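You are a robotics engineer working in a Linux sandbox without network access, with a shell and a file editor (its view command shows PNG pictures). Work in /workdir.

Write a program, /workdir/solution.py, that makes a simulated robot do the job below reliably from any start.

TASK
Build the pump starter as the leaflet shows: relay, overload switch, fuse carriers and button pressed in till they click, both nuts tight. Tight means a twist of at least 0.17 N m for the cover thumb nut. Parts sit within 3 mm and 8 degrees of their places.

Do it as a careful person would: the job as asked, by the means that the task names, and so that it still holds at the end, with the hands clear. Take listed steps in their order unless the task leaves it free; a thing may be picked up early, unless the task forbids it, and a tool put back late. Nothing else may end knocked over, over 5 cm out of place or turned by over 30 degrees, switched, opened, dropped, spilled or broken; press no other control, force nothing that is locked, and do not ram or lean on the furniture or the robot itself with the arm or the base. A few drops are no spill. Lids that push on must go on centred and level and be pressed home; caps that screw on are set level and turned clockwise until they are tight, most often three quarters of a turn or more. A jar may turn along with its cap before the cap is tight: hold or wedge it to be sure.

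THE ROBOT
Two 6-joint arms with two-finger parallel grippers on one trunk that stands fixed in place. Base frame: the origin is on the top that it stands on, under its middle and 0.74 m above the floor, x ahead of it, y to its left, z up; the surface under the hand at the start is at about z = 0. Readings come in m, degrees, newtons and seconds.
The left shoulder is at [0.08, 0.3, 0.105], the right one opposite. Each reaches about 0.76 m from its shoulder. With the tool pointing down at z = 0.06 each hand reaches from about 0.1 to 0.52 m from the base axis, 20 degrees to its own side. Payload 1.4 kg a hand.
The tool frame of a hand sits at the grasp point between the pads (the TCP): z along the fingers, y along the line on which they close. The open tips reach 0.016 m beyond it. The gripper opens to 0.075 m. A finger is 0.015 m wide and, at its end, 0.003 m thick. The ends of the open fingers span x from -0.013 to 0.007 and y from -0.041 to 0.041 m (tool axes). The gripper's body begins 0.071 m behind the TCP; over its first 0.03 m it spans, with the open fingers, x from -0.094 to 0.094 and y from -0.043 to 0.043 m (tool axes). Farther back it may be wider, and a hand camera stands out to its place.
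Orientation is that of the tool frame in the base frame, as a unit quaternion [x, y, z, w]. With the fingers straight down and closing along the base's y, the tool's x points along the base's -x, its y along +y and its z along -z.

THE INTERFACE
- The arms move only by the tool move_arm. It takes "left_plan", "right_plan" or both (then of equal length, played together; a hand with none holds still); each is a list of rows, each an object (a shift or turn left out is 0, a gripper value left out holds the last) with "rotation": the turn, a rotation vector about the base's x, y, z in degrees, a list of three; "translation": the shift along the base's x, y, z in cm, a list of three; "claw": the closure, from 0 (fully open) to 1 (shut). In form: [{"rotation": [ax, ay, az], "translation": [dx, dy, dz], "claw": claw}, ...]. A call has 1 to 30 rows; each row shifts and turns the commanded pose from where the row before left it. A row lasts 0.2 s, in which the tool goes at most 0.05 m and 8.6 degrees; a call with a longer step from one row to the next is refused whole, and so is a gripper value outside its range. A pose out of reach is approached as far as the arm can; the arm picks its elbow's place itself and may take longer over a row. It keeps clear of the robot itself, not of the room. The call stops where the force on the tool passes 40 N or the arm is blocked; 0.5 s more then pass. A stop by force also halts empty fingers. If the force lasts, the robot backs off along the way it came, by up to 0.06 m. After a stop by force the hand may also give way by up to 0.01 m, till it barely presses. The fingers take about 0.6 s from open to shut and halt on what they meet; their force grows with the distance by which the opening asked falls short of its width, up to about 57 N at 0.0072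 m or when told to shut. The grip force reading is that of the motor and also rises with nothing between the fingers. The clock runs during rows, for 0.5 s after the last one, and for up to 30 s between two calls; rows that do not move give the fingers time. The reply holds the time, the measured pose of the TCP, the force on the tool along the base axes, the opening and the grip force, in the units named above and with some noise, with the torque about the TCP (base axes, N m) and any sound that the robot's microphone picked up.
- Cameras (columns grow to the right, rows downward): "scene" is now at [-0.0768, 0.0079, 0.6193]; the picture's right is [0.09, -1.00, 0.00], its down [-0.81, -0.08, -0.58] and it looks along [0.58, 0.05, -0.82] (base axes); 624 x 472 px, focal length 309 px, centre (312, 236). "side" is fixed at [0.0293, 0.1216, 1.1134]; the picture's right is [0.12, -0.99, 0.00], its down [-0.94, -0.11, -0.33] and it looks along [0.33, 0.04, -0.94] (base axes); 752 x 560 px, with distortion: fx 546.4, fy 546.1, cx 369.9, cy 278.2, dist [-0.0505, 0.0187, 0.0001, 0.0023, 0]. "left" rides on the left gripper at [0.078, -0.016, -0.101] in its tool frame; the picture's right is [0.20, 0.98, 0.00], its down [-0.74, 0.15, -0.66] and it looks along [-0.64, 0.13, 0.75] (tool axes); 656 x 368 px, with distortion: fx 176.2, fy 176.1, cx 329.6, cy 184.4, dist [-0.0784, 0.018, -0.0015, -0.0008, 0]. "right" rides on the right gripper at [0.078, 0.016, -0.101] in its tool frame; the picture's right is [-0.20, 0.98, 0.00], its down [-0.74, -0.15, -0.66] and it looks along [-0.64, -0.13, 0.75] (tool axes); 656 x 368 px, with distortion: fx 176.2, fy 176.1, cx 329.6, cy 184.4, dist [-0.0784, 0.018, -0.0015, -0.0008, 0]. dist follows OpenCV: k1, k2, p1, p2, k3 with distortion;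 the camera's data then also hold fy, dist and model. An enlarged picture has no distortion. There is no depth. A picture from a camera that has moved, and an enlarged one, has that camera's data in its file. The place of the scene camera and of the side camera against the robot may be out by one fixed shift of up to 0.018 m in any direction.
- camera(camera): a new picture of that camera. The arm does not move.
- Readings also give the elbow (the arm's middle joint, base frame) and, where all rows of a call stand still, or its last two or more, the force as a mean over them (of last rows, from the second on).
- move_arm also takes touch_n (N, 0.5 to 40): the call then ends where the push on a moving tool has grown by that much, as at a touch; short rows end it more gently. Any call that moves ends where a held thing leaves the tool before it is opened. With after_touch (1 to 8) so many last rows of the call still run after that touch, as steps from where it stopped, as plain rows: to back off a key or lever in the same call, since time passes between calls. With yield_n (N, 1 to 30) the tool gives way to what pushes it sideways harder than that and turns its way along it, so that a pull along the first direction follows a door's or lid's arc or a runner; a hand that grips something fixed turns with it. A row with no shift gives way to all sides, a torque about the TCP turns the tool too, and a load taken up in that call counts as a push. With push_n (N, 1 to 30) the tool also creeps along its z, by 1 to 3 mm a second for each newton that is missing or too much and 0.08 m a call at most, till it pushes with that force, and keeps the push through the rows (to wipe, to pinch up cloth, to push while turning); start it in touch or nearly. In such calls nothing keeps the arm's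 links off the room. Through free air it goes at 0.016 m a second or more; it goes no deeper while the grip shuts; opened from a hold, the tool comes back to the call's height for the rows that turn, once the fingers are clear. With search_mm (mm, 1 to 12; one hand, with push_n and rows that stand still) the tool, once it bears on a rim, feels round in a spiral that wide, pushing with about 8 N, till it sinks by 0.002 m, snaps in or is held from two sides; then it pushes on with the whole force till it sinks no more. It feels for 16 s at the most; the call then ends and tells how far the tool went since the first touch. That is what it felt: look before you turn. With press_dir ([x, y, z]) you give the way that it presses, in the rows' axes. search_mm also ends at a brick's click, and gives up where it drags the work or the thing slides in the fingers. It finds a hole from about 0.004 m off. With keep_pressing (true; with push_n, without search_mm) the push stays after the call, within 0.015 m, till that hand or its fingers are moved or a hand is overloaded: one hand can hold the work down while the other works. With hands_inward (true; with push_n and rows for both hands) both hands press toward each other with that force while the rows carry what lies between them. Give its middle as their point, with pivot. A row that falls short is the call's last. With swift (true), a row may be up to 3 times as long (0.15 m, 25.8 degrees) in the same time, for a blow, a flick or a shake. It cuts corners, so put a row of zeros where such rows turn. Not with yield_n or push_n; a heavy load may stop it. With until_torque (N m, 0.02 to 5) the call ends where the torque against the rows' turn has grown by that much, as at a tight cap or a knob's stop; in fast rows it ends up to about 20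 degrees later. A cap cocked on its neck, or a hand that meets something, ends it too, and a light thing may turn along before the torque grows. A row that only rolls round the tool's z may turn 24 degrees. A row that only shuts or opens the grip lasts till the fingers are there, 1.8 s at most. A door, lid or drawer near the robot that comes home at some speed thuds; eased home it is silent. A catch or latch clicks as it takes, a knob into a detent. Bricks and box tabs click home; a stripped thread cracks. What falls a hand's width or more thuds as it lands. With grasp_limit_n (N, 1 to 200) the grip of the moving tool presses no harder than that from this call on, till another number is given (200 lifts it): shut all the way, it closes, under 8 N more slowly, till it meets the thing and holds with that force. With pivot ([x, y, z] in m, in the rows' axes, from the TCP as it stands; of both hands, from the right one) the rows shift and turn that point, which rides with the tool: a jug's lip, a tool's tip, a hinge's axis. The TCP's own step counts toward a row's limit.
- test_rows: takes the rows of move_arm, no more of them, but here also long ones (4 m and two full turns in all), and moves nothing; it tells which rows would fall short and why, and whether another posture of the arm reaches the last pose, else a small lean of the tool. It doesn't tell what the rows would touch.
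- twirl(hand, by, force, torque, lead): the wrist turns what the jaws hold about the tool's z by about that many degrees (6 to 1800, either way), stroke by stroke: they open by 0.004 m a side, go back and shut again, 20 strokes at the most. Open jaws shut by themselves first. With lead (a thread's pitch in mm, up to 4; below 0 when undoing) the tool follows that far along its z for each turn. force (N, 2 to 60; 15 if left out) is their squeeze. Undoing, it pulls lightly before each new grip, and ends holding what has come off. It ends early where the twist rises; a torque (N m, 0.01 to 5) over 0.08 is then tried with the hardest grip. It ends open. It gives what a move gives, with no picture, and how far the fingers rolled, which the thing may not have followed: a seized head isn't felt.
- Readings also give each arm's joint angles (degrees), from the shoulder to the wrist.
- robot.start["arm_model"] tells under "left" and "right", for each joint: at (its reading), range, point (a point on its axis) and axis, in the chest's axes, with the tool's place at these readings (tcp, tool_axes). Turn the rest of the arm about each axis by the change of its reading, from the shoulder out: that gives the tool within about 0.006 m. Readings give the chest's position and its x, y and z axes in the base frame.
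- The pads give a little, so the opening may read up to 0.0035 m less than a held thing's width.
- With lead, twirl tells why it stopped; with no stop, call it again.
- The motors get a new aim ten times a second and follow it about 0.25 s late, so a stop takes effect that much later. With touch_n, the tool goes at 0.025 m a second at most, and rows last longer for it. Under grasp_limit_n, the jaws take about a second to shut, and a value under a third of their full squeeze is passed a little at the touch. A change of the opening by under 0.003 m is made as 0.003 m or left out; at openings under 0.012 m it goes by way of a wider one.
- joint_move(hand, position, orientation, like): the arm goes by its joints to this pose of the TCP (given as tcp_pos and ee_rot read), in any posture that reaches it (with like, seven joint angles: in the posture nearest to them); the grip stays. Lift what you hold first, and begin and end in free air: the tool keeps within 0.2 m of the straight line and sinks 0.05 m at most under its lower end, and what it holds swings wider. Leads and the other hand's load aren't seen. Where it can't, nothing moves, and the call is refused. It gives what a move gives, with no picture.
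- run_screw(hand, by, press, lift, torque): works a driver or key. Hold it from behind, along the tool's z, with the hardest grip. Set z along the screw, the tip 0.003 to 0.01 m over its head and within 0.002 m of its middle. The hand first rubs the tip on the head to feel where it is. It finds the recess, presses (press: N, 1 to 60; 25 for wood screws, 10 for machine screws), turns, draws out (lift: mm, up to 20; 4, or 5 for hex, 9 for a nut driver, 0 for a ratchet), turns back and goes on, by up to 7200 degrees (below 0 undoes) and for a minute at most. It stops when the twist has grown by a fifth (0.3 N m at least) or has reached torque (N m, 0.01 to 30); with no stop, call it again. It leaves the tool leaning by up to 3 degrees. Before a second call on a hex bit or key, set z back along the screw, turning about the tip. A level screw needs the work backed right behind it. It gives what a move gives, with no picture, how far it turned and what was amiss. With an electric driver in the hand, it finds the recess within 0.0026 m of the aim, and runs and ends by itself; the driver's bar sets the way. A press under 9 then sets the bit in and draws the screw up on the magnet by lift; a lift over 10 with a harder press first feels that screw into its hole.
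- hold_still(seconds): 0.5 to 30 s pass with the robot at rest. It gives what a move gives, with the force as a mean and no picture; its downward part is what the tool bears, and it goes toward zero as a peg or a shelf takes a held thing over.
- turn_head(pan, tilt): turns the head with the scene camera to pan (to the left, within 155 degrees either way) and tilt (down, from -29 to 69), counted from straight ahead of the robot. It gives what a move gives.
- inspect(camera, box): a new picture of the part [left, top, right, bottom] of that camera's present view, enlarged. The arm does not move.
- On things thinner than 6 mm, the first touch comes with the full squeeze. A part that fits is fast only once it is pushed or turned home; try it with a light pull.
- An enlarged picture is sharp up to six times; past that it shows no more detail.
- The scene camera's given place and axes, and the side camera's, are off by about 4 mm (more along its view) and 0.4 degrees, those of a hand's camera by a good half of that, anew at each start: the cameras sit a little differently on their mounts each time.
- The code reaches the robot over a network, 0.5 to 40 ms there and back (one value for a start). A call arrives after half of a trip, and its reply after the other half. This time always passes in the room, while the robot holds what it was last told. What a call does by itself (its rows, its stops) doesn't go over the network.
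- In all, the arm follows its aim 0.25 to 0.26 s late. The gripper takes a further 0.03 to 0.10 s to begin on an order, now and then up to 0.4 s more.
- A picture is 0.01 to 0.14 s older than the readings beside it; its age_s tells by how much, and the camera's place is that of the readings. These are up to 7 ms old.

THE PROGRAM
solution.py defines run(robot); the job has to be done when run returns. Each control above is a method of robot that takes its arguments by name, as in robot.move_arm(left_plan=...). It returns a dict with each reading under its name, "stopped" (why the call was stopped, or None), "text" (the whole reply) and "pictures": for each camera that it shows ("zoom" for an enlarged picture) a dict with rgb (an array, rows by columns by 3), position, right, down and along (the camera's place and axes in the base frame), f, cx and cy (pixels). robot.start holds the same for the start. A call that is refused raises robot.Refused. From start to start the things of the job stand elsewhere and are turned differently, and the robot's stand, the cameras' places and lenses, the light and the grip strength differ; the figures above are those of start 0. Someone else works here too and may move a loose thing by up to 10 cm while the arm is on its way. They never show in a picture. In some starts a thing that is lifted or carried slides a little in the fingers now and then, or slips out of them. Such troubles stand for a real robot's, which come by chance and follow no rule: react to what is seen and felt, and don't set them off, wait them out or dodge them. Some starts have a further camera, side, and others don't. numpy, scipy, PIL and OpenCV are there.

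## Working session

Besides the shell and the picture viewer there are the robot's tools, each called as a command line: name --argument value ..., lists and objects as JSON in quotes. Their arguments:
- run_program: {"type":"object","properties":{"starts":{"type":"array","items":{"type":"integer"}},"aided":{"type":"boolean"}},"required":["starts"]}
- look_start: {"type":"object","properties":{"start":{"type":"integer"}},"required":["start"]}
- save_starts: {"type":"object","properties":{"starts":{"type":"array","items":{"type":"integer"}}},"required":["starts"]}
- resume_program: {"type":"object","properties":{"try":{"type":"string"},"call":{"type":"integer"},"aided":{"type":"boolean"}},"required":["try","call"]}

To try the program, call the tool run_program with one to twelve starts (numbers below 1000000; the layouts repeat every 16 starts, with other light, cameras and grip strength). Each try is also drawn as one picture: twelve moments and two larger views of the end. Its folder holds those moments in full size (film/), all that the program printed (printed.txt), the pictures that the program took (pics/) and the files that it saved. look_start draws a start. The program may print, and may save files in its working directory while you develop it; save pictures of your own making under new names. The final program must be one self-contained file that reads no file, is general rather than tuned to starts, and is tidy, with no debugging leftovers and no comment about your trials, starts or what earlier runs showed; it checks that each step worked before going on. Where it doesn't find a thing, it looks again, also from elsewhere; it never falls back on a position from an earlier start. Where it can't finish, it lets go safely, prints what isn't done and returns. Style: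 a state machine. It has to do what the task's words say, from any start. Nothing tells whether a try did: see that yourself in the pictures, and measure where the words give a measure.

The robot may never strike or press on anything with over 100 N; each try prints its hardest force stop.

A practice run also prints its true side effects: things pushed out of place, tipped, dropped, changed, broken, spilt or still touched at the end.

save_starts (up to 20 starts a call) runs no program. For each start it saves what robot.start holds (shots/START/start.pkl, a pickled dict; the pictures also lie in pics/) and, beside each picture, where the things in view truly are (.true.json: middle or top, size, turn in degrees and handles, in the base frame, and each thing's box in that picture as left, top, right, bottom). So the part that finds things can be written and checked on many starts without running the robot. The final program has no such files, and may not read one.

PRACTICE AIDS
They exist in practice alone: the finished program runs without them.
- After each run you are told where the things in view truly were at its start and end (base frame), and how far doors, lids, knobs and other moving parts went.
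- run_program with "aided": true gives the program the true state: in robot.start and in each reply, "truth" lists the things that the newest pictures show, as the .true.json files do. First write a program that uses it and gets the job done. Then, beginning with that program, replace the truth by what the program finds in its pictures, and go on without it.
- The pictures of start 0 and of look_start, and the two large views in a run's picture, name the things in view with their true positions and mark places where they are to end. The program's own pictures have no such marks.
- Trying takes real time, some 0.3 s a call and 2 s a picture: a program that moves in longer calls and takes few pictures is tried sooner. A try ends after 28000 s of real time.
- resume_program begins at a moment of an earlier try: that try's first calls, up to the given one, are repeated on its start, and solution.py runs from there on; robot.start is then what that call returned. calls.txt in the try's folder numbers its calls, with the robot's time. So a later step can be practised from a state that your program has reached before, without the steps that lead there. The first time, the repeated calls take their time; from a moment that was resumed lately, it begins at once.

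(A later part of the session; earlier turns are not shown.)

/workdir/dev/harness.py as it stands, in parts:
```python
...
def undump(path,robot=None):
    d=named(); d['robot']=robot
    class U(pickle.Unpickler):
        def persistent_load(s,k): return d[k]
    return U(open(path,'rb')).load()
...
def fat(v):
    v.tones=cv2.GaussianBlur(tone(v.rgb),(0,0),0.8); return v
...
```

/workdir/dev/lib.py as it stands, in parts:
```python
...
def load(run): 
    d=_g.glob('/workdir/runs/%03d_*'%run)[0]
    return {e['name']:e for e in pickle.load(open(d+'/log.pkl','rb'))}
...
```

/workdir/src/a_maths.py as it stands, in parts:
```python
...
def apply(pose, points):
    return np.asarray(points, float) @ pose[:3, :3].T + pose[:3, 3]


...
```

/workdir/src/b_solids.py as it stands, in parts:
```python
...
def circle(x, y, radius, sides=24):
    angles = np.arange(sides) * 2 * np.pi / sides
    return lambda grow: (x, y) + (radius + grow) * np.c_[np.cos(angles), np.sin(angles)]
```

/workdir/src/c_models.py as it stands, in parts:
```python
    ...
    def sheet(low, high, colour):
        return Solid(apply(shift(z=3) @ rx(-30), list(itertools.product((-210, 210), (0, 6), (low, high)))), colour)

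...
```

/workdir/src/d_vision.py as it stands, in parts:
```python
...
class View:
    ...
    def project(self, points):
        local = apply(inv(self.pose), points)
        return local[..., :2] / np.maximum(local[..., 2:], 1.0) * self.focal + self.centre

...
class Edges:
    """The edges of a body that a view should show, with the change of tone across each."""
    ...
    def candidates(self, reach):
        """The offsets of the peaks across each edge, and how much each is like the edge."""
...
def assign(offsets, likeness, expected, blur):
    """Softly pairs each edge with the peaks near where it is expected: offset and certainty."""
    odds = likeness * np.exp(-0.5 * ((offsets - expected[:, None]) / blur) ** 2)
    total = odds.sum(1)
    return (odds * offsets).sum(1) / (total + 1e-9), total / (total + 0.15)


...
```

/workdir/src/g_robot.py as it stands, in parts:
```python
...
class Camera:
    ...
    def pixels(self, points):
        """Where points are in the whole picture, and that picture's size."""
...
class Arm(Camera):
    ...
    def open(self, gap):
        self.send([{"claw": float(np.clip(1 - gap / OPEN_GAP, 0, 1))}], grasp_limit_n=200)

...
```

```bash
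cd /workdir; cat dev/harness.py dev/lib.py show.sh mont.py; ls dev runs; cat solution.py
```

```text
"""dev harness: logs calls, draws fits, pickles the job at every state for resume_program"""
import lib, io, re, traceback
from lib import *
class Spy:
    def __init__(s,robot,n=0):
        s._r=robot; s.start=robot.start; s.Refused=robot.Refused; s.n=n; s.t0=time.time(); s.job=None; s.verbose=True; s.last=None
    def __getattr__(s,name):
        f=getattr(s._r,name)
        def call(**k):
            s.n+=1; r=f(**k); s.last=r
            if name in('camera','inspect'): return r
            side='left' if 'left_plan' in k or k.get('hand')=='left' else 'right'; rows=k.get(side+'_plan',[])
            tot=np.sum([x.get('translation',[0,0,0]) for x in rows],0)*10 if rows else ''
            opts={a:b for a,b in k.items() if 'plan' not in a and a!='press_dir'}
            snd=[l for l in r['text'].splitlines() if not re.match(r'(time|left|right|chest|head pan|stops so far|stopped in)',l)]
            print(' #%d %s%s n%d'%(s.n,'' if name=='move_arm' else name+' ',side[0],len(rows)),np.round(tot,1) if rows else '',[x['claw'] for x in rows if 'claw' in x][-1:] or '',opts or '','-> t%.0f'%r['time'],np.array(r[side+'_tcp_pos'])*1000,'F',r.get(side+'_mean force') or r[side+'_force'],'T',r[side+'_wrist_torque'],'g%.1f/%.0f'%(r[side+'_finger_gap']*1000,r[side+'_finger_force']),(r['stopped'] or '')[:110],' '.join(snd))
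            return r
        return call
def named():
    d={}
    for k,v in vars(lib).items():
        if isinstance(v,(Kind,Body)): d[k]=v
    d.update({'STEP%d'%i:s for i,s in enumerate(STEPS)}); return d
def dump(obj,path):
    ids={id(v):k for k,v in named().items()}
    class P(pickle.Pickler):
        def persistent_id(s,o): return 'robot' if isinstance(o,Spy) else ids.get(id(o))
    P(open(path,'wb')).dump(obj)
def undump(path,robot=None):
    d=named(); d['robot']=robot
    class U(pickle.Unpickler):
        def persistent_load(s,k): return d[k]
    return U(open(path,'rb')).load()
def slim(view):
    v=View.__new__(View); v.__dict__.update(view.__dict__); v.tones=None; v.blurred={}; return v
def fat(v):
    v.tones=cv2.GaussianBlur(tone(v.rgb),(0,0),0.8); return v
def watch(spy,keep=True):
    os.makedirs('fits',exist_ok=True); cnt=[0]
    def note(name,view,kind,start,pose,merit,others,extra=''):
        cnt[0]+=1; tag='fits/%04d_%d_%s'%(spy.n,cnt[0]%10,name)
        print('      fit',tag[5:],'%.2f'%merit,six(inv(start)@pose),extra)
        cv2.imwrite(tag+'.jpg',draw(view,[(kind.body,pose)],others))
        if keep: dump(dict(view=slim(view),kind=kind,start=start,pose=pose,merit=merit,others=[(b,p) for b,p in others if any(b is x for x in FINGERS.values())],
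                      things=[(t.kind,t.pose) for t in spy.job.bench.standing() if t.known],arms=[(a.side,a.tool,a.gap,a.held and a.held.kind,a.grip) for a in spy.job.bench.arms]),tag+'.pkl')
    r0=lib.refit
    def refit(view,kind,pose,twists,others,*a,**k):
        m,p=r0(view,kind,pose,twists,others,*a,**k); note(kind.name[:5].strip(),view,kind,pose,p,m,others); return m,p
    lib.refit=refit
    h0=Bench.housing_in
    def housing_in(b,view,*a,**k):
        f=h0(b,view,*a,**k); note('hous',view,HOUSING,b.housing.pose,f.pose,f.score,view.among(b.scene(b.housing)),f.count); return f
    Bench.housing_in=housing_in
def go(robot,resume=None,state=None,until=None,patch=None,keep=True):
    spy=Spy(robot); os.makedirs('st',exist_ok=True)
    try:
        if resume:
            run,call=resume; f=sorted(glob.glob('/workdir/runs/%s*/st/%04d_*.pkl'%(run,call)))[-1]
            job,name=undump(f,spy); spy.n=call; name=state or name
            for a in job.bench.arms: a.__dict__.setdefault('drag',np.zeros(6))
        else: job=Job(spy); name='survey'
        spy.job=job; watch(spy,keep); k=[0]
        if patch: patch(job)
        for sname in STATES:
            def wrap(fn,sname):
                def w(self):
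                    k[0]+=1
                    print('[%d] %.0fs %s'%(spy.n,time.time()-spy.t0,sname.upper()),self.todo and self.step.kind.name,
                          '%s cost %.0f final %s tilt %.0f'%(self.arm.side,self.transfer.cost,self.transfer.final,angle_between(self.transfer.grasp[:3,2],-Z)) if sname in('approach','present','set_down') else '',flush=True)
                    dump((self,sname),'st/%04d_%03d.pkl'%(spy.n,k[0]))
                    if until and until(self,sname): return None
                    return fn(self)
                return w
            setattr(Job,sname,wrap(getattr(Job,sname),sname))
        job.run(getattr(job,name))
    except Exception: print(traceback.format_exc())
    print('END %.0fs calls %d'%(time.time()-spy.t0,spy.n)); print(' '*2500)
import glob
STATES=[n for n in 'survey calibrate choose look_round approach grip set_down present insert press tighten release check recover finish give_up tap take_out review'.split() if hasattr(Job,n)]
import glob as _g, pickle, time, sys, os, json
for _f in sorted(_g.glob('/workdir/src/*.py')):
    exec(compile(open(_f).read(),_f,'exec'))
np.set_printoptions(precision=2,suppress=True,linewidth=170)
def draw(view,items,others=(),scale=1,im=None):
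    if im is None:
        im=np.ascontiguousarray(view.rgb[...,::-1]); im=(255*(im/255.)**0.8).astype(np.uint8)
        im=cv2.resize(im,None,fx=scale,fy=scale,interpolation=cv2.INTER_CUBIC)
    for k,(b,p) in enumerate(items):
        e=Edges(view,b,p,[x for j,x in enumerate(items) if j!=k]+list(others))
        if not len(e): continue
        o,l=e.candidates(3); _,c=assign(o,l,np.zeros(len(e)),1.0)
        for (u,v),ci in zip((e.pixels+.5)*scale-.5,c):
            cv2.circle(im,(int(u*16),int(v*16)),12 if scale>1 else 6,(0,255,255) if ci>.5 else (0,0,255),-1,cv2.LINE_AA,4)
    return im
def sheet(ims,cols,path='/tmp/a.png',sc=1):
    h=max(i.shape[0] for i in ims); w=max(i.shape[1] for i in ims)
    out=[cv2.copyMakeBorder(i,0,h-i.shape[0],0,w-i.shape[1],0) for i in ims]
    while len(out)%cols: out.append(np.zeros((h,w,3),np.uint8))
    im=np.vstack([np.hstack(out[i:i+cols]) for i in range(0,len(out),cols)])
    if sc!=1: im=cv2.resize(im,None,fx=sc,fy=sc,interpolation=cv2.INTER_AREA)
    cv2.imwrite(path,im)
def load(run): 
    d=_g.glob('/workdir/runs/%03d_*'%run)[0]
    return {e['name']:e for e in pickle.load(open(d+'/log.pkl','rb'))}
def six(M): return np.r_[M[:3,3],turn_between(np.eye(4),M)]
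def bundle(build,P,items,fixed=(),rounds=(5,3,3),twist=None,show=True):
    """items: list of [view,pose,others]; refines parameters and each pose"""
    P=dict(P); K=[k for k in P if k not in fixed]
    for reach in rounds:
        b=build(P); dP=[]
        for k in K:
            q=dict(P); q[k]+=0.01; d=(build(q).points-b.points)/0.01
            dP.append(d[b.ends[:,0]]*(1-b.share)+d[b.ends[:,1]]*b.share)
        rows=[];O=[];Lk=[];tw=[]
        for j,(v,p,oth) in enumerate(items):
            e=Edges(v,b,p,oth); o,l=e.candidates(reach); t=twist(p) if twist else freedoms(p,(3,3,3),(2,2,2)); tw.append(np.array(t)); n=len(t)
            J=np.zeros((len(e),len(K)+n*len(items)))
            for i,d in enumerate(dP): J[:,i]=((v.project(e.points+0.01*d[e.index]@p[:3,:3].T)-e.pixels)*e.across).sum(1)*100
            J[:,len(K)+n*j:len(K)+n*j+n]=e.slopes(t); rows.append(J);O.append(o);Lk.append(l)
        J=np.vstack(rows);O=np.vstack(O);Lk=np.vstack(Lk); x=np.zeros(J.shape[1])
        for blur in np.geomspace(0.6*reach,0.9,8):
            t,c=assign(O,Lk,J@x,blur); w=c/(2*blur**2); H=J.T@(w[:,None]*J)+np.eye(len(x)); x=np.linalg.solve(H,J.T@(w*t))
        for i,k in enumerate(K): P[k]+=x[i]
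        for j,it in enumerate(items): it[1]=screw(x[len(K)+n*j:len(K)+n*j+n]@tw[j])@it[1]
    sd=np.sqrt(np.diag(np.linalg.inv(H)))
    if show: print('score %.2f'%c.mean(),' '.join('%s=%.2f%s'%(k,P[k],'?' if sd[i]>.15 else '') for i,k in enumerate(K)))
    return P
def bundle2(build,P,groups,twist,fixed=(),rounds=(5,3,3),damp=1.0):
    """groups: list of dict(pose=,shots=[(view,arg,others)]); poses have a prior about their first value"""
    P=dict(P); K=[k for k in P if k not in fixed]
    for g in groups:
        if 'tw' not in g: g['tw']=np.array(twist(g['pose'])); g['x']=np.zeros(len(g['tw'])); g['now']=g['pose']
    n=len(groups[0]['tw'])
    for reach in rounds:
        cache={}; rows=[];O=[];Lk=[]
        for j,g in enumerate(groups):
            p=g['now']
            for v,arg,oth in g['shots']:
                if arg not in cache:
                    b=build(P,arg); dP=[]
                    for k in K:
                        q=dict(P); q[k]+=0.01; d=(build(q,arg).points-b.points)/0.01
                        dP.append(d[b.ends[:,0]]*(1-b.share)+d[b.ends[:,1]]*b.share)
                    cache[arg]=b,dP
                b,dP=cache[arg]; e=Edges(v,b,p,oth)
                if not len(e): continue
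                o,l=e.candidates(reach); J=np.zeros((len(e),len(K)+n*len(groups)))
                for i,d in enumerate(dP): J[:,i]=((v.project(e.points+0.01*d[e.index]@p[:3,:3].T)-e.pixels)*e.across).sum(1)*100
                J[:,len(K)+n*j:len(K)+n*j+n]=e.slopes(g['tw']); rows.append(J);O.append(o);Lk.append(l)
        J=np.vstack(rows);O=np.vstack(O);Lk=np.vstack(Lk); x=np.zeros(J.shape[1]); x0=np.r_[np.zeros(len(K)),np.concatenate([g['x'] for g in groups])]
        pr=np.r_[np.full(len(K),damp),np.ones(len(x)-len(K))]
        for blur in np.geomspace(0.6*reach,0.9,8):
            t,c=assign(O,Lk,J@x,blur); w=c/(2*blur**2); H=J.T@(w[:,None]*J)+np.diag(pr); x=np.linalg.solve(H,J.T@(w*t)-x0)
        for i,k in enumerate(K): P[k]+=x[i]
        for j,g in enumerate(groups): g['x']=g['x']+x[len(K)+n*j:len(K)+n*j+n]; g['now']=screw(g['x']@g['tw'])@g['pose']
    sd=np.sqrt(np.diag(np.linalg.inv(H)))
    print('score %.2f'%c.mean(),' '.join('%s=%.2f%s'%(k,P[k],'?' if sd[i]>.3 else '') for i,k in enumerate(K)))
    return P
#!/bin/bash
# show.sh RUN [grep -v pattern]
cat /workdir/runs/$1*/printed.txt | sed 's/  */ /g; s/\[0 0 0\]//; s/grasp_limit_n/gl/; s/\([0-9]\.[0-9][0-9]\)[0-9]*/\1/g; s/[,'"'"']//g' | cut -c1-${W:-260}
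import sys, cv2, numpy as np
# usage: mont.py cols scale files...
cols=int(sys.argv[1]); sc=float(sys.argv[2]); fs=sys.argv[3:]
ims=[cv2.imread(f) for f in fs]
h,w=ims[0].shape[:2]; h=int(h*sc); w=int(w*sc)
out=[]
for f,im in zip(fs,ims):
    s=min(w/im.shape[1],h/im.shape[0])
    im=cv2.resize(im,None,fx=s,fy=s,interpolation=cv2.INTER_AREA if s<1 else cv2.INTER_CUBIC)
    c=np.zeros((h,w,3),np.uint8); c[:im.shape[0],:im.shape[1]]=im[:h,:w]
    cv2.putText(c,f.split('/')[-1][:-4],(3,12),0,0.45,(0,255,255),1); out.append(c)
while len(out)%cols: out.append(np.zeros((h,w,3),np.uint8))
cv2.imwrite('/tmp/a.png',np.vstack([np.hstack(out[i:i+cols]) for i in range(0,len(out),cols)]))
dev:
__pycache__
basefit.pkl
basefit.py
basefit2.pkl
basefit2.py
col0.py
det0.py
det1.py
emu.py
ex.py
fingfit.py
fingfit2.py
fric0.py
fric1.py
grip0.py
harness.py
kin.py
kin0.py
kindata.pkl
kinfit0.py
kinfit1.py
layouts.pkl
layouts.py
leaf0.py
lib.py
parts0.py
parts1.py
plan0.py
plan1.py
play.py
pm0.py
stitch.pkl
t.py
tri.py

runs:
002_start14
003_start14
004_start14
005_start14
006_start14
006_start30
007_start14
008_start0
008_start1
008_start2
008_start3
008_start4
008_start5
008_start6
008_start7
009_start14
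010_start0
011_start0
012_start0
013_start0
014_start0
015_start0
016_start0
017_start0
018_start0
import sys; sys.path.insert(0,'/workdir/dev')
from harness import *
def patch(job):
    job.todo=list(STEPS[5:])
    def recover(self):
        self.setbacks=0; r=rec(self)
        self.n=getattr(self,'n',0)+1
        return r if self.n<5 else None
    rec=Job.recover; Job.recover=recover
def run(robot):
    go(robot,resume=('016',199),patch=patch,until=lambda job,name: name=='insert' and job.step.kind is NUT)
```

View /workdir/start0/pics/000_scene.png

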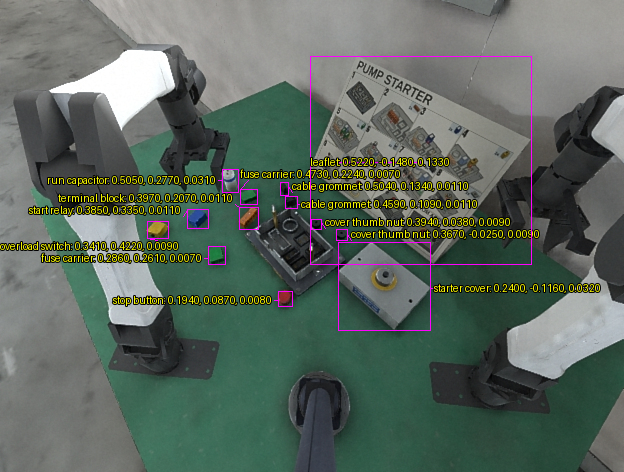

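```bash
cd /workdir; ls runs/018_start0 runs/018_start0/fits | tr '\n' ' ' | cut -c1-5000; W=200 ./show.sh 018 | sed -n 1,110p
```

```text
runs/018_start0: calls.txt film film.png fits pics printed.txt solution.py st  runs/018_start0/fits: 0203_1_fuse.jpg 0203_1_fuse.pkl 0214_2_capac.jpg 0214_2_capac.pkl 0214_3_fuse.jpg 0214_3_fuse.pkl 0219_4_capac.jpg 0219_4_capac.pkl 0221_5_hous.jpg 0221_5_hous.pkl 0222_6_capac.jpg 0222_6_capac.pkl 0225_7_hous.jpg 0225_7_hous.pkl 0225_8_capac.jpg 0225_8_capac.pkl 0231_0_capac.jpg 0231_0_capac.pkl 0231_9_hous.jpg 0231_9_hous.pkl 0234_1_hous.jpg 0234_1_hous.pkl 0235_2_capac.jpg 0235_2_capac.pkl 0239_3_gromm.jpg 0239_3_gromm.pkl 0239_4_gromm.jpg 0239_4_gromm.pkl 0244_5_gromm.jpg 0244_5_gromm.pkl 0246_6_hous.jpg 0246_6_hous.pkl 0247_7_gromm.jpg 0247_7_gromm.pkl 0251_8_hous.jpg 0251_8_hous.pkl 0251_9_gromm.jpg 0251_9_gromm.pkl 0258_0_hous.jpg 0258_0_hous.pkl 0258_1_gromm.jpg 0258_1_gromm.pkl 0261_2_hous.jpg 0261_2_hous.pkl 0262_3_gromm.jpg 0262_3_gromm.pkl 0266_4_gromm.jpg 0266_4_gromm.pkl 0271_5_gromm.jpg 0271_5_gromm.pkl 0273_6_hous.jpg 0273_6_hous.pkl 0274_7_gromm.jpg 0274_7_gromm.pkl 0277_8_hous.jpg 0277_8_hous.pkl 0277_9_gromm.jpg 0277_9_gromm.pkl 0286_0_hous.jpg 0286_0_hous.pkl 0286_1_gromm.jpg 0286_1_gromm.pkl 0289_2_hous.jpg 0289_2_hous.pkl 0290_3_gromm.jpg 0290_3_gromm.pkl 0294_4_cover.jpg 0294_4_cover.pkl 0299_5_cover.jpg 0299_5_cover.pkl 0301_6_hous.jpg 0301_6_hous.pkl 0301_7_hous.jpg 0301_7_hous.pkl 0302_8_cover.jpg 0302_8_cover.pkl 0306_0_cover.jpg 0306_0_cover.pkl 0306_9_hous.jpg 0306_9_hous.pkl 0311_1_hous.jpg 0311_1_hous.pkl 0311_2_cover.jpg 0311_2_cover.pkl 0320_3_hous.jpg 0320_3_hous.pkl 0320_4_cover.jpg 0320_4_cover.pkl 0329_5_hous.jpg 0329_5_hous.pkl 0329_6_cover.jpg 0329_6_cover.pkl 0338_7_hous.jpg 0338_7_hous.pkl 0338_8_cover.jpg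 0338_8_cover.pkl 0347_0_cover.jpg 0347_0_cover.pkl 0347_9_hous.jpg 0347_9_hous.pkl 0356_1_hous.jpg 0356_1_hous.pkl 0356_2_cover.jpg 0356_2_cover.pkl 0362_3_hous.jpg 0362_3_hous.pkl 0362_4_hous.jpg 0362_4_hous.pkl 0363_5_cover.jpg 0363_5_cover.pkl 0363_6_cover.jpg 0363_6_cover.pkl 0368_7_hous.jpg 0368_7_hous.pkl 0368_8_cover.jpg 0368_8_cover.pkl 0373_0_cover.jpg 0373_0_cover.pkl 0373_9_hous.jpg 0373_9_hous.pkl 0378_1_hous.jpg 0378_1_hous.pkl 0378_2_cover.jpg 0378_2_cover.pkl 0384_3_hous.jpg 0384_3_hous.pkl 0384_4_cover.jpg 0384_4_cover.pkl 0389_5_hous.jpg 0389_5_hous.pkl 0389_6_cover.jpg 0389_6_cover.pkl 0394_7_hous.jpg 0394_7_hous.pkl 0394_8_cover.jpg 0394_8_cover.pkl 0399_0_cover.jpg 0399_0_cover.pkl 0399_9_hous.jpg 0399_9_hous.pkl 0403_1_hous.jpg 0403_1_hous.pkl 0404_2_cover.jpg 0404_2_cover.pkl 0408_3_hous.jpg 0408_3_hous.pkl 0408_4_cover.jpg 0408_4_cover.pkl 0414_5_hous.jpg 0414_5_hous.pkl 0414_6_cover.jpg 0414_6_cover.pkl 0420_7_hous.jpg 0420_7_hous.pkl 0420_8_cover.jpg 0420_8_cover.pkl 0426_0_cover.jpg 0426_0_cover.pkl 0426_9_hous.jpg 0426_9_hous.pkl 0434_1_hous.jpg 0434_1_hous.pkl 0434_2_cover.jpg 0434_2_cover.pkl 0440_3_hous.jpg 0440_3_hous.pkl 0440_4_cover.jpg 0440_4_cover.pkl 0445_5_hous.jpg 0445_5_hous.pkl 0445_6_cover.jpg 0445_6_cover.pkl 0449_7_hous.jpg 0449_7_hous.pkl 0450_8_cover.jpg 0450_8_cover.pkl 0453_0_cover.jpg 0453_0_cover.pkl 0453_9_hous.jpg 0453_9_hous.pkl 0458_1_hous.jpg 0458_1_hous.pkl 0458_2_cover.jpg 0458_2_cover.pkl 0466_3_hous.jpg 0466_3_hous.pkl 0466_4_cover.jpg 0466_4_cover.pkl 0471_5_hous.jpg 0471_5_hous.pkl 0471_6_cover.jpg 0471_6_cover.pkl 0476_7_hous.jpg 0476_7_hous.pkl 0476_8_cover.jpg 0476_8_cover.pkl 0482_0_cover.jpg 0482_0_cover.pkl 0482_9_hous.jpg 0482_9_hous.pkl 0488_1_hous.jpg 0488_1_hous.pkl 0488_2_cover.jpg 0488_2_cover.pkl 
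[199] 0s APPROACH capacitor left cost 34 final False tilt 127
 #200 l n1  [0.30] {gl: 200} -> t331 [315.3 46. 56.8] F [1.19 -2.17 -0.14] T [0.07 -0.03 -0.03] g52.1/0 
 #201 l n29 [-32. 215.2 14.4] -> t337 [283.7 261.3 72.7] F [0.3 0.0 0.4] T [0.05 0.02 -0.01] g52.1/0 
 fit 0203_1_fuse 0.80 [ 0.19 0.3 -0.08 -1.04 -0.02 -0.05] 
[203] 9s GRIP capacitor 
 #204 l n2 [ -2.8 4.1 -33.7] -> t338 [281.5 265.7 40.7] F [3.3 4.3 0.1] T [-0.06 -0.08 -0.07] g52.1/0 
 #205 l n4 [ -0.6 -3.1 -24.6] -> t340 [281.3 263.6 16.2] F [-0.7 0.9 0.8] T [-0.03 0.04 0.01] g52.1/0 
 #206 l n1  [1.0] {gl: 45.0} -> t342 [280.9 263.2 15.1] F [-0.18 0.48 0.02] T [-0.01 -0.03 -0.02] g0.0/32 
Setback: the fingers missed the fuse carrier
[206] 12s RECOVER capacitor 
 #207 l n1  [0.4] {gl: 200} -> t343 [281. 263.2 15.1] F [0.28 0.37 -0.02] T [-0.03 0.01 -0.02] g44.6/0 
 #208 l n4 [ 2. 1.1 34.3] -> t344 [281.7 263.8 47.1] F [0.0 -0.9 -1.3] T [0.04 -0.05 0.01] g44.6/0 
[210] 17s CHOOSE capacitor 
[210] 18s APPROACH capacitor left cost 9 final True tilt 12
 #211 l n1  [0.38] {gl: 200} -> t346 [281.7 263.8 47.1] F [-0.25 -0.34 -1.17] T [0.04 -0.04 0.03] g44.6/0 
 #212 l n17 [222.9 12.1 54.8] -> t350 [504.9 276.1 105.5] F [-3.6 -0.2 -1.5] T [-0.02 0.02 -0.01] g44.6/0 
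 fit 0214_2_capac 0.90 [-1.94 -0.39 3.01 0.28 -0.39 0.57] 
 fit 0214_3_fuse 0.77 [0.61 0.85 0.08 1.36 0. 0. ] 
[214] 26s GRIP capacitor 
 #215 l n2 [ -2.4 1.4 -28.4] -> t351 [503.3 277.7 72.9] F [8.3 -1.2 2.6] T [-0.02 0.07 0.01] g44.6/0 
 #216 l n4 [ -1.3 -1.7 -20.8] -> t352 [501.6 276.1 52. ] F [11.4 0.0 1.0] T [-0.05 0.1 -0.08] g44.6/0 
 #217 l n1  [1.0] {gl: 45.0} -> t354 [501.6 276.2 51.6] F [-1.92 0.25 -0.22] T [-0.03 0.01 -0.02] g28.6/42 
 #218 l n4 [-0. 1.5 31.1] -> t355 [501. 276.4 82.8] F [-12.4 1.1 -4.4] T [0.0 -0.07 -0.07] g28.6/41 
 fit 0219_4_capac 0.78 [ 0.79 0.07 -1.84 0.14 -0.04 0.06] 
[219] 31s CHOOSE capacitor 
[219] 31s PRESENT capacitor left cost 8 final True tilt 12
 #220 l n17 [-123. -168.2 43.2] -> t359 [379.1 108.3 127. ] F [3.4 -1.2 0.8] T [-0.01 0.01 0.01] g28.6/41 
 fit 0221_5_hous 0.73 [ 0.82 -0.07 -0.19 0.14 0.17 -0.04] 2007
 fit 0222_6_capac 0.72 [-0.31 -0.04 0.27 0.15 0.23 0.03] 
 #223 l n2 [ -2. -2.9 -26.8] -> t361 [377.3 106.1 101.1] F [7.5 -4.9 3.2] T [0.06 0.09 0.01] g28.6/43 
 #224 l n3 [ 1.5 2.4 -20.3] -> t362 [377. 107.7 81.8] F [1.2 -1.5 0.9] T [0.02 0.08 0.02] g28.6/42 
 fit 0225_7_hous 0.69 [-0.78 0.77 -0.38 0.02 -0.31 0.16] 1585
 fit 0225_8_capac 0.70 [-0.07 -0.1 0.18 0.3 -0.06 0. ] 
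[225] 43s INSERT capacitor 
 #226 l n2 [ 1.8 -1.3 -0.1] -> t363 [378.5 107.7 81.1] F [-4.7 1.9 -3.6] T [-0.04 -0.04 0.06] g28.6/42 
miss 1.33 height 17.8
 #227 l n2 [ 1.4 -0.7 -1.2] -> t364 [379.7 107.5 80.2] F [-1.2 1.6 -0.6] T [0.04 -0.01 -0.01] g28.6/42 
miss 0.19 height 17.0
 #228 l n10 [ -1.8 0.8 -11.6] -> t367 [378.8 107.8 68. ] F [0.9 -1.6 0.3] T [0.06 -0.01 0.02] g28.6/42 
DOWN miss 0.56 height 5.2
[228] 49s PRESS capacitor 
 #229 l n30 [ 0. 0. -90.] {touch_n: 10} -> t368 [378.1 107.9 64.4] F [-0.6 0.1 0.5] T [0.11 0.05 0.01] g28.6/42 stopped in row 6 (left hand): the force on the tool changed by as much as was asked; the
height 1.53
 #230 l n30 [ 0. 0. -90.] {touch_n: 18} -> t371 [377.6 108.5 65.1] F [-7.1 3.0 -2.0] T [0.05 0.06 0.05] g28.6/42 stopped in row 11 (left hand): the force on the tool changed by as much as was asked; t
height 2.21
[230] 55s RELEASE capacitor 
 fit 0231_9_hous 0.69 [-0.36 -0. -0.8 -0.1 -0.04 0.05] 1299
 fit 0231_0_capac 0.57 [-0.63 -0.43 0.73 -0.2 -0.14 0.01] 
SEATED [-1.74 -1.01 2.79 -0.08 -0.72 0.28]
 #232 l n1  [0.49] {gl: 200} -> t372 [378.8 107. 63.3] F [-4.59 2.22 -1.36] T [-0.02 -0.03 0.03] g37.5/0 
 #233 l n4 [ 1.1 0.9 28.4] -> t374 [379.3 107.9 87.9] F [-6.7 3.5 -3.9] T [0.01 -0.05 -0.07] g37.5/0 
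[233] 59s CHECK capacitor 
 fit 0234_1_hous 0.72 [ 1.24 -0.71 1.22 0.03 0.2 -0.1 ] 1847
 fit 0235_2_capac 0.75 [-1.11 -0.02 0.84 0.31 -1.45 -0.12] 
seated 0.75 [-1.11 -0.02 0.84 0.31 -1.45 -0.12]
[235] 61s CHOOSE grommet 
[235] 61s APPROACH grommet left cost 11 final True tilt 12
 #236 l n1  [0.62] {gl: 200} -> t375 [380. 108.8 89.8] F [-3.44 1.66 -2.46] T [0.01 0.0 0.03] g27.5/0 
 #237 l n25 [122.2 26.9 -34.7] -> t381 [501.9 134.2 59.6] F [1.1 -0.2 0.8] T [0.01 0.02 0.0] g27.5/0 
 fit 0239_3_gromm 0.64 [ 0.03 0. -0.32 -0.8 -0.2 -1.58] 
 fit 0239_4_gromm 0.75 [-0.07 0.52 1.21 0. 0. 0.57] 
[239] 69s GRIP grommet 
 #240 l n1 [ 0.3 1.7 -9.2] -> t382 [502.6 135.8 45.2] F [-8.9 3.3 -2.7] T [0.08 0.04 0.1] g27.5/0 
 #241 l n3 [ -1.1 -2.7 -20. ] -> t383 [501.5 134.6 25.1] F [12.1 -4.7 1.5] T [-0.02 0.1 -0.03] g27.5/0 
 #242 l n1  [1.0] {gl: 25} -> t385 [501. 134.4 24.8] F [5.26 -1.75 0.65] T [-0.01 0.01 0.0] g11.9/21 
 #243 l n4 [ 0.3 2.5 31. ] -> t386 [501. 136.5 55.5] F [-1.3 0.4 -0.1] T [-0.01 -0.05 0.04] g11.9/21 
 fit 0244_5_gromm 0.59 [-0.62 0. 1.26 -0.4 -3.23 -0.49] 
[244] 74s CHOOSE grommet 
[244] 74s PRESENT grommet left cost 8 final True tilt 9
 #245 l n13 [-179.1 21.3 46.6] -> t390 [323.1 158.1 106.3] F [-0.3 0.9 0.0] T [0.01 0.04 -0.02] g11.6/24 
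 fit 0246_6_hous 0.71 [ 2.45 -0.63 -0.1 -0.44 0.89 0.16] 1287
 fit 0247_7_gromm 0.62 [-0.11 -0.01 0.42 -0.38 2.8 -0.55] 
 #248 l n2 [ -3.4 -1. -26.3] -> t392 [320.4 157. 79.7] F [4.0 -1.6 1.8] T [-0.01 0.07 -0.06] g11.6/23 
 #249 l n1 [-1.3 -0.9 -2.2] -> t392 [318.6 155.8 78.7] F [-2.6 4.0 -0.5] T [0.01 0.03 -0.03] g11.6/24 
 #250 l n2 [ 0.8 -0.3 -8.5] -> t393 [319.9 155.3 70.8] F [0.4 0.1 0.9] T [0.02 0.04 -0.03] g11.6/24 
 fit 0251_8_hous 0.79 [-1.18 0.31 -0.78 -0.12 -0.62 -0.35] 473
 fit 0251_9_gromm 0.62 [ 1.21 0.27 -1.37 -0.23 -0.31 -0.1 ] 
[251] 84s INSERT grommet 
 #252 l n3 [ 1. 2.5 -2.1] -> t395 [320.9 158.2 68. ] F [-0.4 -0.7 1.7] T [0.07 0.02 0.06] g11.6/23 
miss 2.26 height 25.4
 #253 l n3 [ 1.3 -2.5 1.5] -> t396 [320.6 157.3 67.7] F [-2.0 1.1 -1.4] T [0.02 -0.01 0.03] g11.6/24 
miss 1.14 height 25.0
 #254 l n1 [-0.1 -1. 0.6] -> t396 [320.6 156. 68.1] F [-1.4 0.5 -1.2] T [0.09 -0.01 -0.01] g11.6/24 
miss 0.55 height 25.1
 #255 l n10 [ -1.4 -0.2 -10.8] -> t399 [320. 155. 60.5] F [0.5 0.8 2.2] T [0.02 0.11 -0.04] g11.6/23 
DOWN miss 0.82 height 17.9
[255] 90s PRESS grommet 
 #256 l n30 [ 0. 0. -90.] {touch_n: 10} -> t400 [319.5 155.7 60.7] F [-0.2 0.8 0.6] T [0.1 0.07 -0.02] g11.6/23 stopped in row 4 (left hand): the force on the tool changed by as much as was asked; the
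height 18.07
 #257 l n30 [ 0. 0. -90.] {touch_n: 18} -> t403 [319.1 155.5 60.3] F [-1.8 1.2 -1.0] T [-0.01 0.0 -0.03] g11.6/24 stopped in row 10 (left hand): the force on the tool changed by as much as was asked; 
height 17.68
[257] 93s RELEASE grommet 
 fit 0258_0_hous 0.72 [ 0.29 0.03 0.21 0.17 0.07 -0.08] 398
 fit 0258_1_gromm 0.63 [ 0.01 0.2 0.02 -0.31 0.58 -0.11] 
SEATED [-1.72 0.59 17.48 -0.42 0.66 -0.25]
 #259 l n1  [0.72] {gl: 200} -> t404 [319.5 154.9 59.6] F [-2.71 2.49 -0.99] T [-0.06 0.0 -0.05] g20.8/0 
 #260 l n4 [ 0.7 0.2 28. ] -> t405 [319.5 154.8 84.5] F [-4.5 3.4 -4.1] T [-0.03 -0.06 -0.06] g20.8/0 
[260] 96s CHECK grommet 
 fit 0261_2_hous 0.64 [ 1.18 -0.18 0.23 -0.08 0.39 0.41] 1212
 fit 0262_3_gromm 0.23 [-0.12 0.81 2.18 -2.79 -1.38 2. ] 
seated 0.22 [-0.12 0.81 2.18 -2.79 -1.38 2. ]
[262] 99s CHOOSE grommet 
[262] 99s APPROACH grommet left cost 17 final True tilt 24
 #263 l n1  [0.62] {gl: 200} -> t406 [319.8 155.7 86. ] F [0.09 0.13 -0.7] T [-0.01 0.0 -0.05] g27.8/0 
 #264 l n22 [140.5 -37.8 -9.5] -> t413 [462.3 117. 80.4] F [-0.3 1.0 0.7] T [0.0 0.03 0.0] g27.8/0 
 fit 0266_4_gromm 0.55 [-2.16 0.11 -1.89 0.6 0.4 -1.75] 
[266] 107s GRIP grommet 
 #267 l n2 [ -3.6 -5.6 -35.9] -> t414 [459.2 114.1 44.6] F [-9.1 2.9 -1.0] T [0.06 -0.1 0.09] g27.8/0 
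 #268 l n4 [ 2.5 3.5 -23.3] -> t416 [460.7 113.6 22. ] F [7.3 -3.0 1.8] T [0.05 0.08 -0.02] g27.8/0 
 #269 l n1  [1.0] {gl: 25} -> t418 [460. 114.7 19.9] F [0.9 -0.78 0.56] T [0.05 0.02 0.05] g11.9/21 
```

```bash
cd /workdir/runs/018_start0/fits; python3 /workdir/mont.py 2 1 0239_3_gromm.jpg 0244_5_gromm.jpg 0251_9_gromm.jpg 0258_1_gromm.jpg 0262_3_gromm.jpg 0290_3_gromm.jpg
```

```text
(no output)
```

View /tmp/a.png

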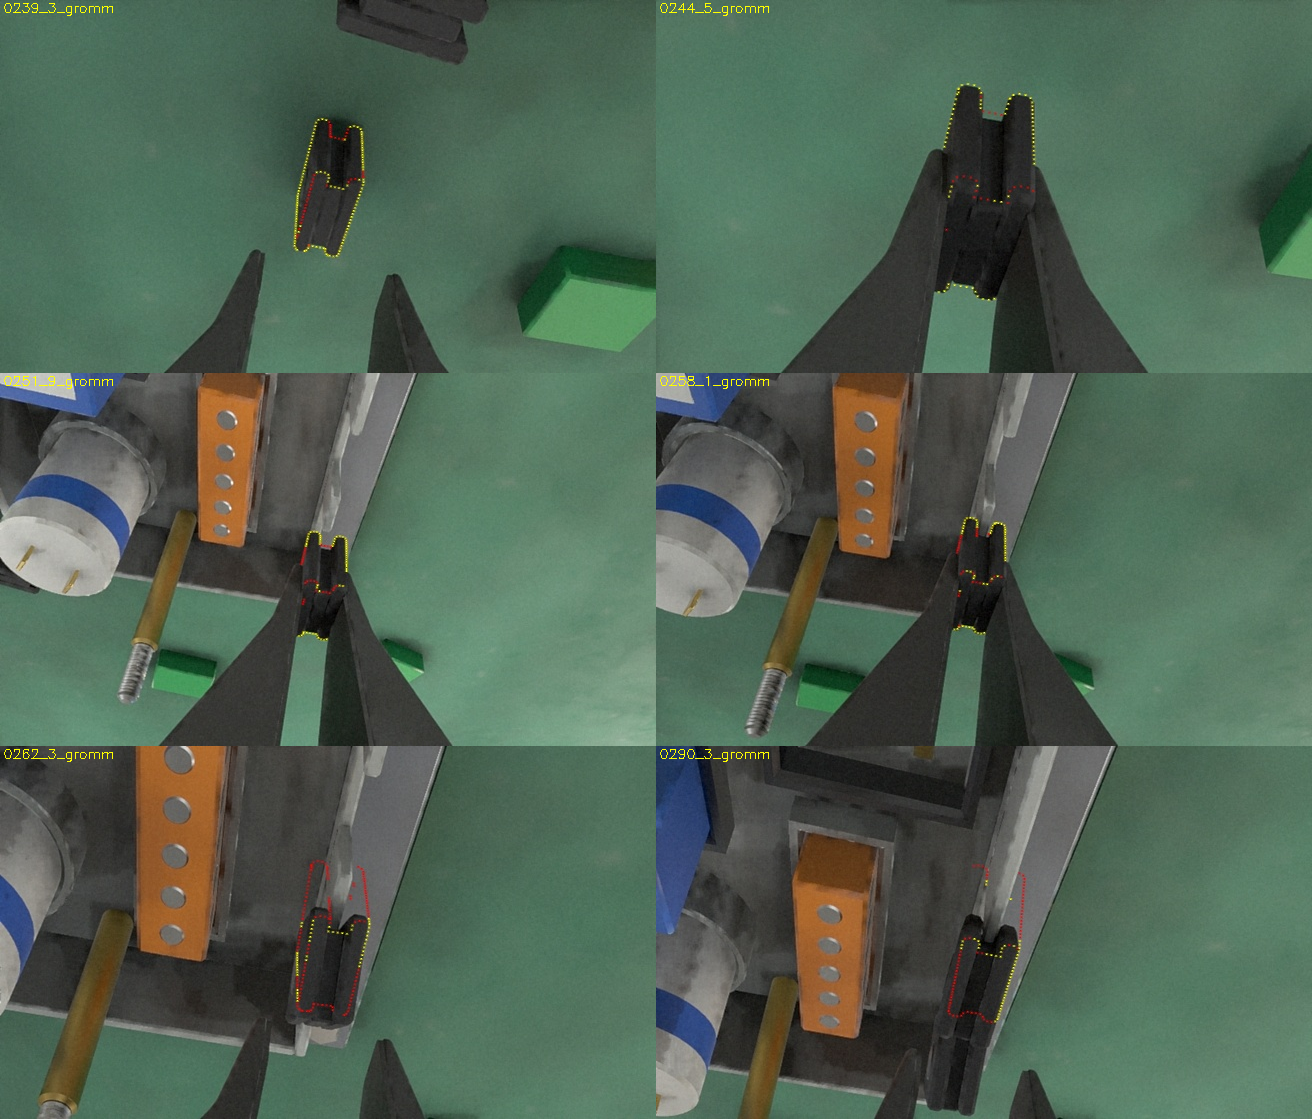

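```bash
cd /workdir/runs/018_start0/fits; python3 /workdir/mont.py 2 1 0294_4_cover.jpg 0299_5_cover.jpg 0301_7_hous.jpg 0306_9_hous.jpg 0311_2_cover.jpg 0338_7_hous.jpg; cp /tmp/a.png /tmp/b.png; cd /workdir; ls runs/013_start0/fits/*hous.pkl | head -20
```

```text
runs/013_start0/fits/0027_1_hous.pkl
runs/013_start0/fits/0029_2_hous.pkl
runs/013_start0/fits/0031_3_hous.pkl
runs/013_start0/fits/0034_4_hous.pkl
runs/013_start0/fits/0036_5_hous.pkl
runs/013_start0/fits/0038_6_hous.pkl
runs/013_start0/fits/0044_7_hous.pkl
runs/013_start0/fits/0046_8_hous.pkl
runs/013_start0/fits/0049_9_hous.pkl
runs/013_start0/fits/0051_0_hous.pkl
runs/013_start0/fits/0053_1_hous.pkl
runs/013_start0/fits/0055_2_hous.pkl
runs/013_start0/fits/0070_6_hous.pkl
runs/013_start0/fits/0075_8_hous.pkl
runs/013_start0/fits/0083_0_hous.pkl
runs/013_start0/fits/0090_2_hous.pkl
runs/013_start0/fits/0098_4_hous.pkl
runs/013_start0/fits/0103_6_hous.pkl
```

View /tmp/b.png

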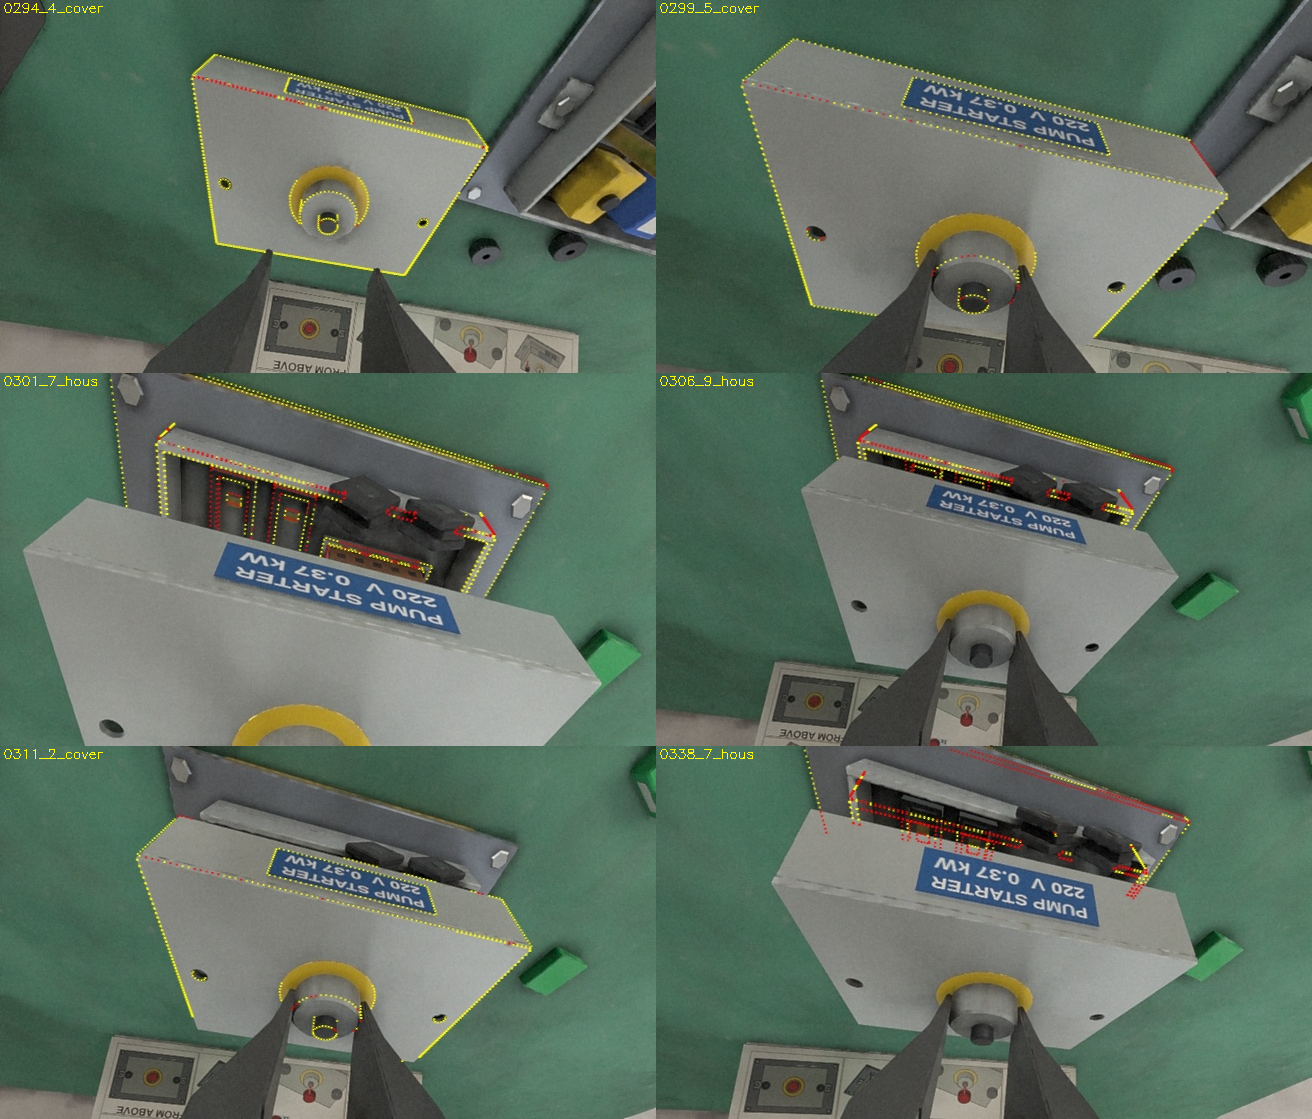

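```bash
cd /workdir; for r in 013 014 015 016 017 018; do echo $r $(ls runs/${r}_start0/fits/*.pkl | grep -v hous | sed 's/.*fits.//; s/.pkl//' | head -60 | tr '\n' ' '); done; python3 - <<'E'
import json
d=json.load(open('/workdir/shots/0/pics/000_scene.true.json')) if __import__('os').path.exists('/workdir/shots/0/pics/000_scene.true.json') else None
print(json.dumps(d)[:3000])
E
ls shots | tr '\n' ' '; ls shots/0 shots/0/pics
```

```text
013 0061_3_termi 0061_4_fuse 0068_5_termi 0071_7_termi 0075_9_termi 0083_1_termi 0090_3_termi 0098_5_termi 0103_7_termi
014
015 0071_2_termi 0075_4_termi 0083_6_termi 0087_7_relay 0092_8_relay 0095_9_relay 0100_0_relay 0100_1_overl 0104_2_relay 0109_3_relay 0112_4_relay 0117_5_relay 0117_6_overl 0121_7_relay 0121_8_overl 0121_9_fuse 0126_0_relay 0129_2_relay 0132_4_relay 0143_6_relay
016 0147_1_overl 0147_2_fuse 0147_3_capac 0152_4_overl 0155_5_overl 0160_6_overl 0164_7_overl 0170_8_overl 0173_0_overl 0176_2_overl 0187_4_overl 0195_6_overl 0199_8_overl 0203_9_fuse
017 0214_1_fuse 0214_2_capac 0220_3_fuse 0223_4_fuse 0228_5_fuse 0232_6_fuse 0232_7_fuse 0237_8_fuse 0240_9_fuse 0245_0_fuse 0245_1_capac 0249_2_fuse 0254_3_fuse 0257_5_fuse 0260_7_fuse 0265_9_fuse 0269_1_fuse 0273_2_fuse 0278_3_fuse 0282_4_fuse 0287_5_fuse 0287_6_cover 0292_0_thumb 0292_1_butto 0292_7_fuse 0292_8_cover 0292_9_thumb 0297_2_fuse 0300_3_fuse 0305_0_thumb 0305_1_butto 0305_4_fuse 0305_5_capac 0305_6_gromm 0305_7_gromm 0305_8_cover 0305_9_thumb 0309_2_fuse 0309_3_cover 0309_4_thumb 0309_5_thumb 0309_6_butto 0314_7_fuse 0317_8_fuse 0322_0_capac 0322_1_gromm 0322_2_gromm 0322_3_cover 0322_4_thumb 0322_5_thumb 0322_6_butto 0322_9_fuse 0326_0_thumb 0326_1_butto 0326_7_fuse 0326_8_cover 0326_9_thumb 0331_2_fuse 0334_3_fuse 0339_4_fuse
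018 0203_1_fuse 0214_2_capac 0214_3_fuse 0219_4_capac 0222_6_capac 0225_8_capac 0231_0_capac 0235_2_capac 0239_3_gromm 0239_4_gromm 0244_5_gromm 0247_7_gromm 0251_9_gromm 0258_1_gromm 0262_3_gromm 0266_4_gromm 0271_5_gromm 0274_7_gromm 0277_9_gromm 0286_1_gromm 0290_3_gromm 0294_4_cover 0299_5_cover 0302_8_cover 0306_0_cover 0311_2_cover 0320_4_cover 0329_6_cover 0338_8_cover 0347_0_cover 0356_2_cover 0363_5_cover 0363_6_cover 0368_8_cover 0373_0_cover 0378_2_cover 0384_4_cover 0389_6_cover 0394_8_cover 0399_0_cover 0404_2_cover 0408_4_cover 0414_6_cover 0420_8_cover 0426_0_cover 0434_2_cover 0440_4_cover 0445_6_cover 0450_8_cover 0453_0_cover 0458_2_cover 0466_4_cover 0471_6_cover 0476_8_cover 0482_0_cover 0488_2_cover
{"time_s": 0.0, "things": [{"name": "run capacitor", "centre": [0.505, 0.277, 0.031], "size": [0.03, 0.03, 0.061], "yaw": 12.0, "tilt": 0, "foot_top_z": [0.0, 0.061], "box": [222, 169, 238, 192]}, {"name": "terminal block", "centre": [0.397, 0.207, 0.011], "size": [0.054, 0.016, 0.022], "yaw": 154.0, "tilt": 0, "foot_top_z": [0.0, 0.022], "box": [239, 207, 258, 229]}, {"name": "cable grommet", "centre": [0.504, 0.134, 0.011], "size": [0.026, 0.012, 0.023], "yaw": -146.0, "tilt": 0, "foot_top_z": [0.0, 0.023], "box": [280, 182, 288, 195]}, {"name": "cable grommet", "centre": [0.459, 0.109, 0.011], "size": [0.026, 0.012, 0.023], "yaw": 121.0, "tilt": 0, "foot_top_z": [0.0, 0.023], "box": [285, 196, 297, 208]}, {"name": "starter cover", "centre": [0.24, -0.116, 0.032], "size": [0.156, 0.106, 0.064], "yaw": -131.0, "tilt": 0, "foot_top_z": [0.0, 0.064], "box": [338, 242, 430, 330]}, {"name": "start relay", "centre": [0.385, 0.335, 0.011], "size": [0.022, 0.028, 0.038], "yaw": 153.0, "tilt": 90, "foot_top_z": [0.0, 0.022], "box": [187, 209, 208, 228]}, {"name":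 "overload switch", "centre": [0.341, 0.422, 0.009], "size": [0.018, 0.032, 0.039], "yaw": -15.0, "tilt": 90, "foot_top_z": [0.0, 0.018], "box": [147, 221, 168, 238]}, {"name": "fuse carrier", "centre": [0.473, 0.224, 0.007], "size": [0.014, 0.036, 0.03], "yaw": -145.0, "tilt": 90, "foot_top_z": [0.0, 0.014], "box": [240, 189, 257, 204]}, {"name": "fuse carrier", "centre": [0.286, 0.261, 0.007], "size": [0.014, 0.036, 0.03], "yaw": 115.0, "tilt": 90, "foot_top_z": [0.0, 0.014], "box": [208, 246, 225, 264]}, {"name": "cover thumb nut", "centre": [0.394, 0.038, 0.009], "size": [0.024, 0.024, 0.017], "yaw": -100.0, "tilt": 0, "foot_top_z": [0.0, 0.017], "box": [311, 219, 321, 229]}, {"name": "cover thumb nut", "centre": [0.367, -0.025, 0.009], "size": [0.024, 0.024, 0.017], "yaw": 103.0, "tilt": 0, "foot_top_z": [0.0, 0.017], "box": [336, 229, 347, 240]}, {"name": "stop button", "centre": [0.194, 0.087, 0.008], "size": [0.028, 0.028, 0.016], "yaw": 29.0, "tilt": 0, "foot_top_z": [0.0, 0.016], "box": [278, 291, 292, 306]}, {"name": "leaflet", "centre": [0.522, -0.148, 0.133], "size": [0.42, 0.193, 0.265], "yaw": -133.0, "tilt": 0, "foot_top_z": [0.0, 0.265], "box": [310, 56, 531, 264]}]}
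0 1 10 11 12 13 14 15 2 3 4 5 6 7 8 9 shots/0:
pics
start.pkl

shots/0/pics:
000_left.json
000_left.png
000_left.true.json
000_right.json
000_right.png
000_right.true.json
000_scene.json
000_scene.png
000_scene.true.json
000_side.json
000_side.png
000_side.true.jsonls: cannot access 'runs/014_start0/fits/*.pkl': No such file or directory
```

```bash
cd /workdir/dev; cat > crop.py <<'E'
from harness import *
def F(tag):
    r,n=tag.split('/'); d=undump(glob.glob('/workdir/runs/%s_*/fits/%s*.pkl'%(r,n))[0]); fat(d['view']); return d
def crop(d,size=420,pose=None,body=None,mark=False,others=()):
    v=d['view']; b=body or d['kind'].body; p=d['pose'] if pose is None else pose
    px=v.project(apply(p,b.points)); c=(px.min(0)+px.max(0))/2; h=(px.max(0)-px.min(0)).max()/2*1.15; s=size/2/h
    M=np.array([[s,0,size/2-s*c[0]],[0,s,size/2-s*c[1]]]); im=cv2.warpAffine(np.ascontiguousarray(v.rgb[...,::-1]),M,(size,size),flags=cv2.INTER_CUBIC)
    im=(255*(im/255.)**0.65).astype(np.uint8)
    if mark:
        e=Edges(v,b,p,others); o,l=e.candidates(3); _,ce=assign(o,l,np.zeros(len(e)),1.0)
        for q,ci in zip(e.pixels@M[:,:2].T+M[:,2],ce): cv2.circle(im,(int(q[0]*16),int(q[1]*16)),12,(0,255,255) if ci>.5 else (0,0,255),-1,cv2.LINE_AA,4)
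    return im
if __name__=='__main__':
    sheet([crop(F(t)) for t in sys.argv[1:]],3)
E
python3 crop.py 013/0068_5 015/0126_0 016/0170_8 017/0254_3 018/0244_5 018/0219_4
```

```text
(no output)
```

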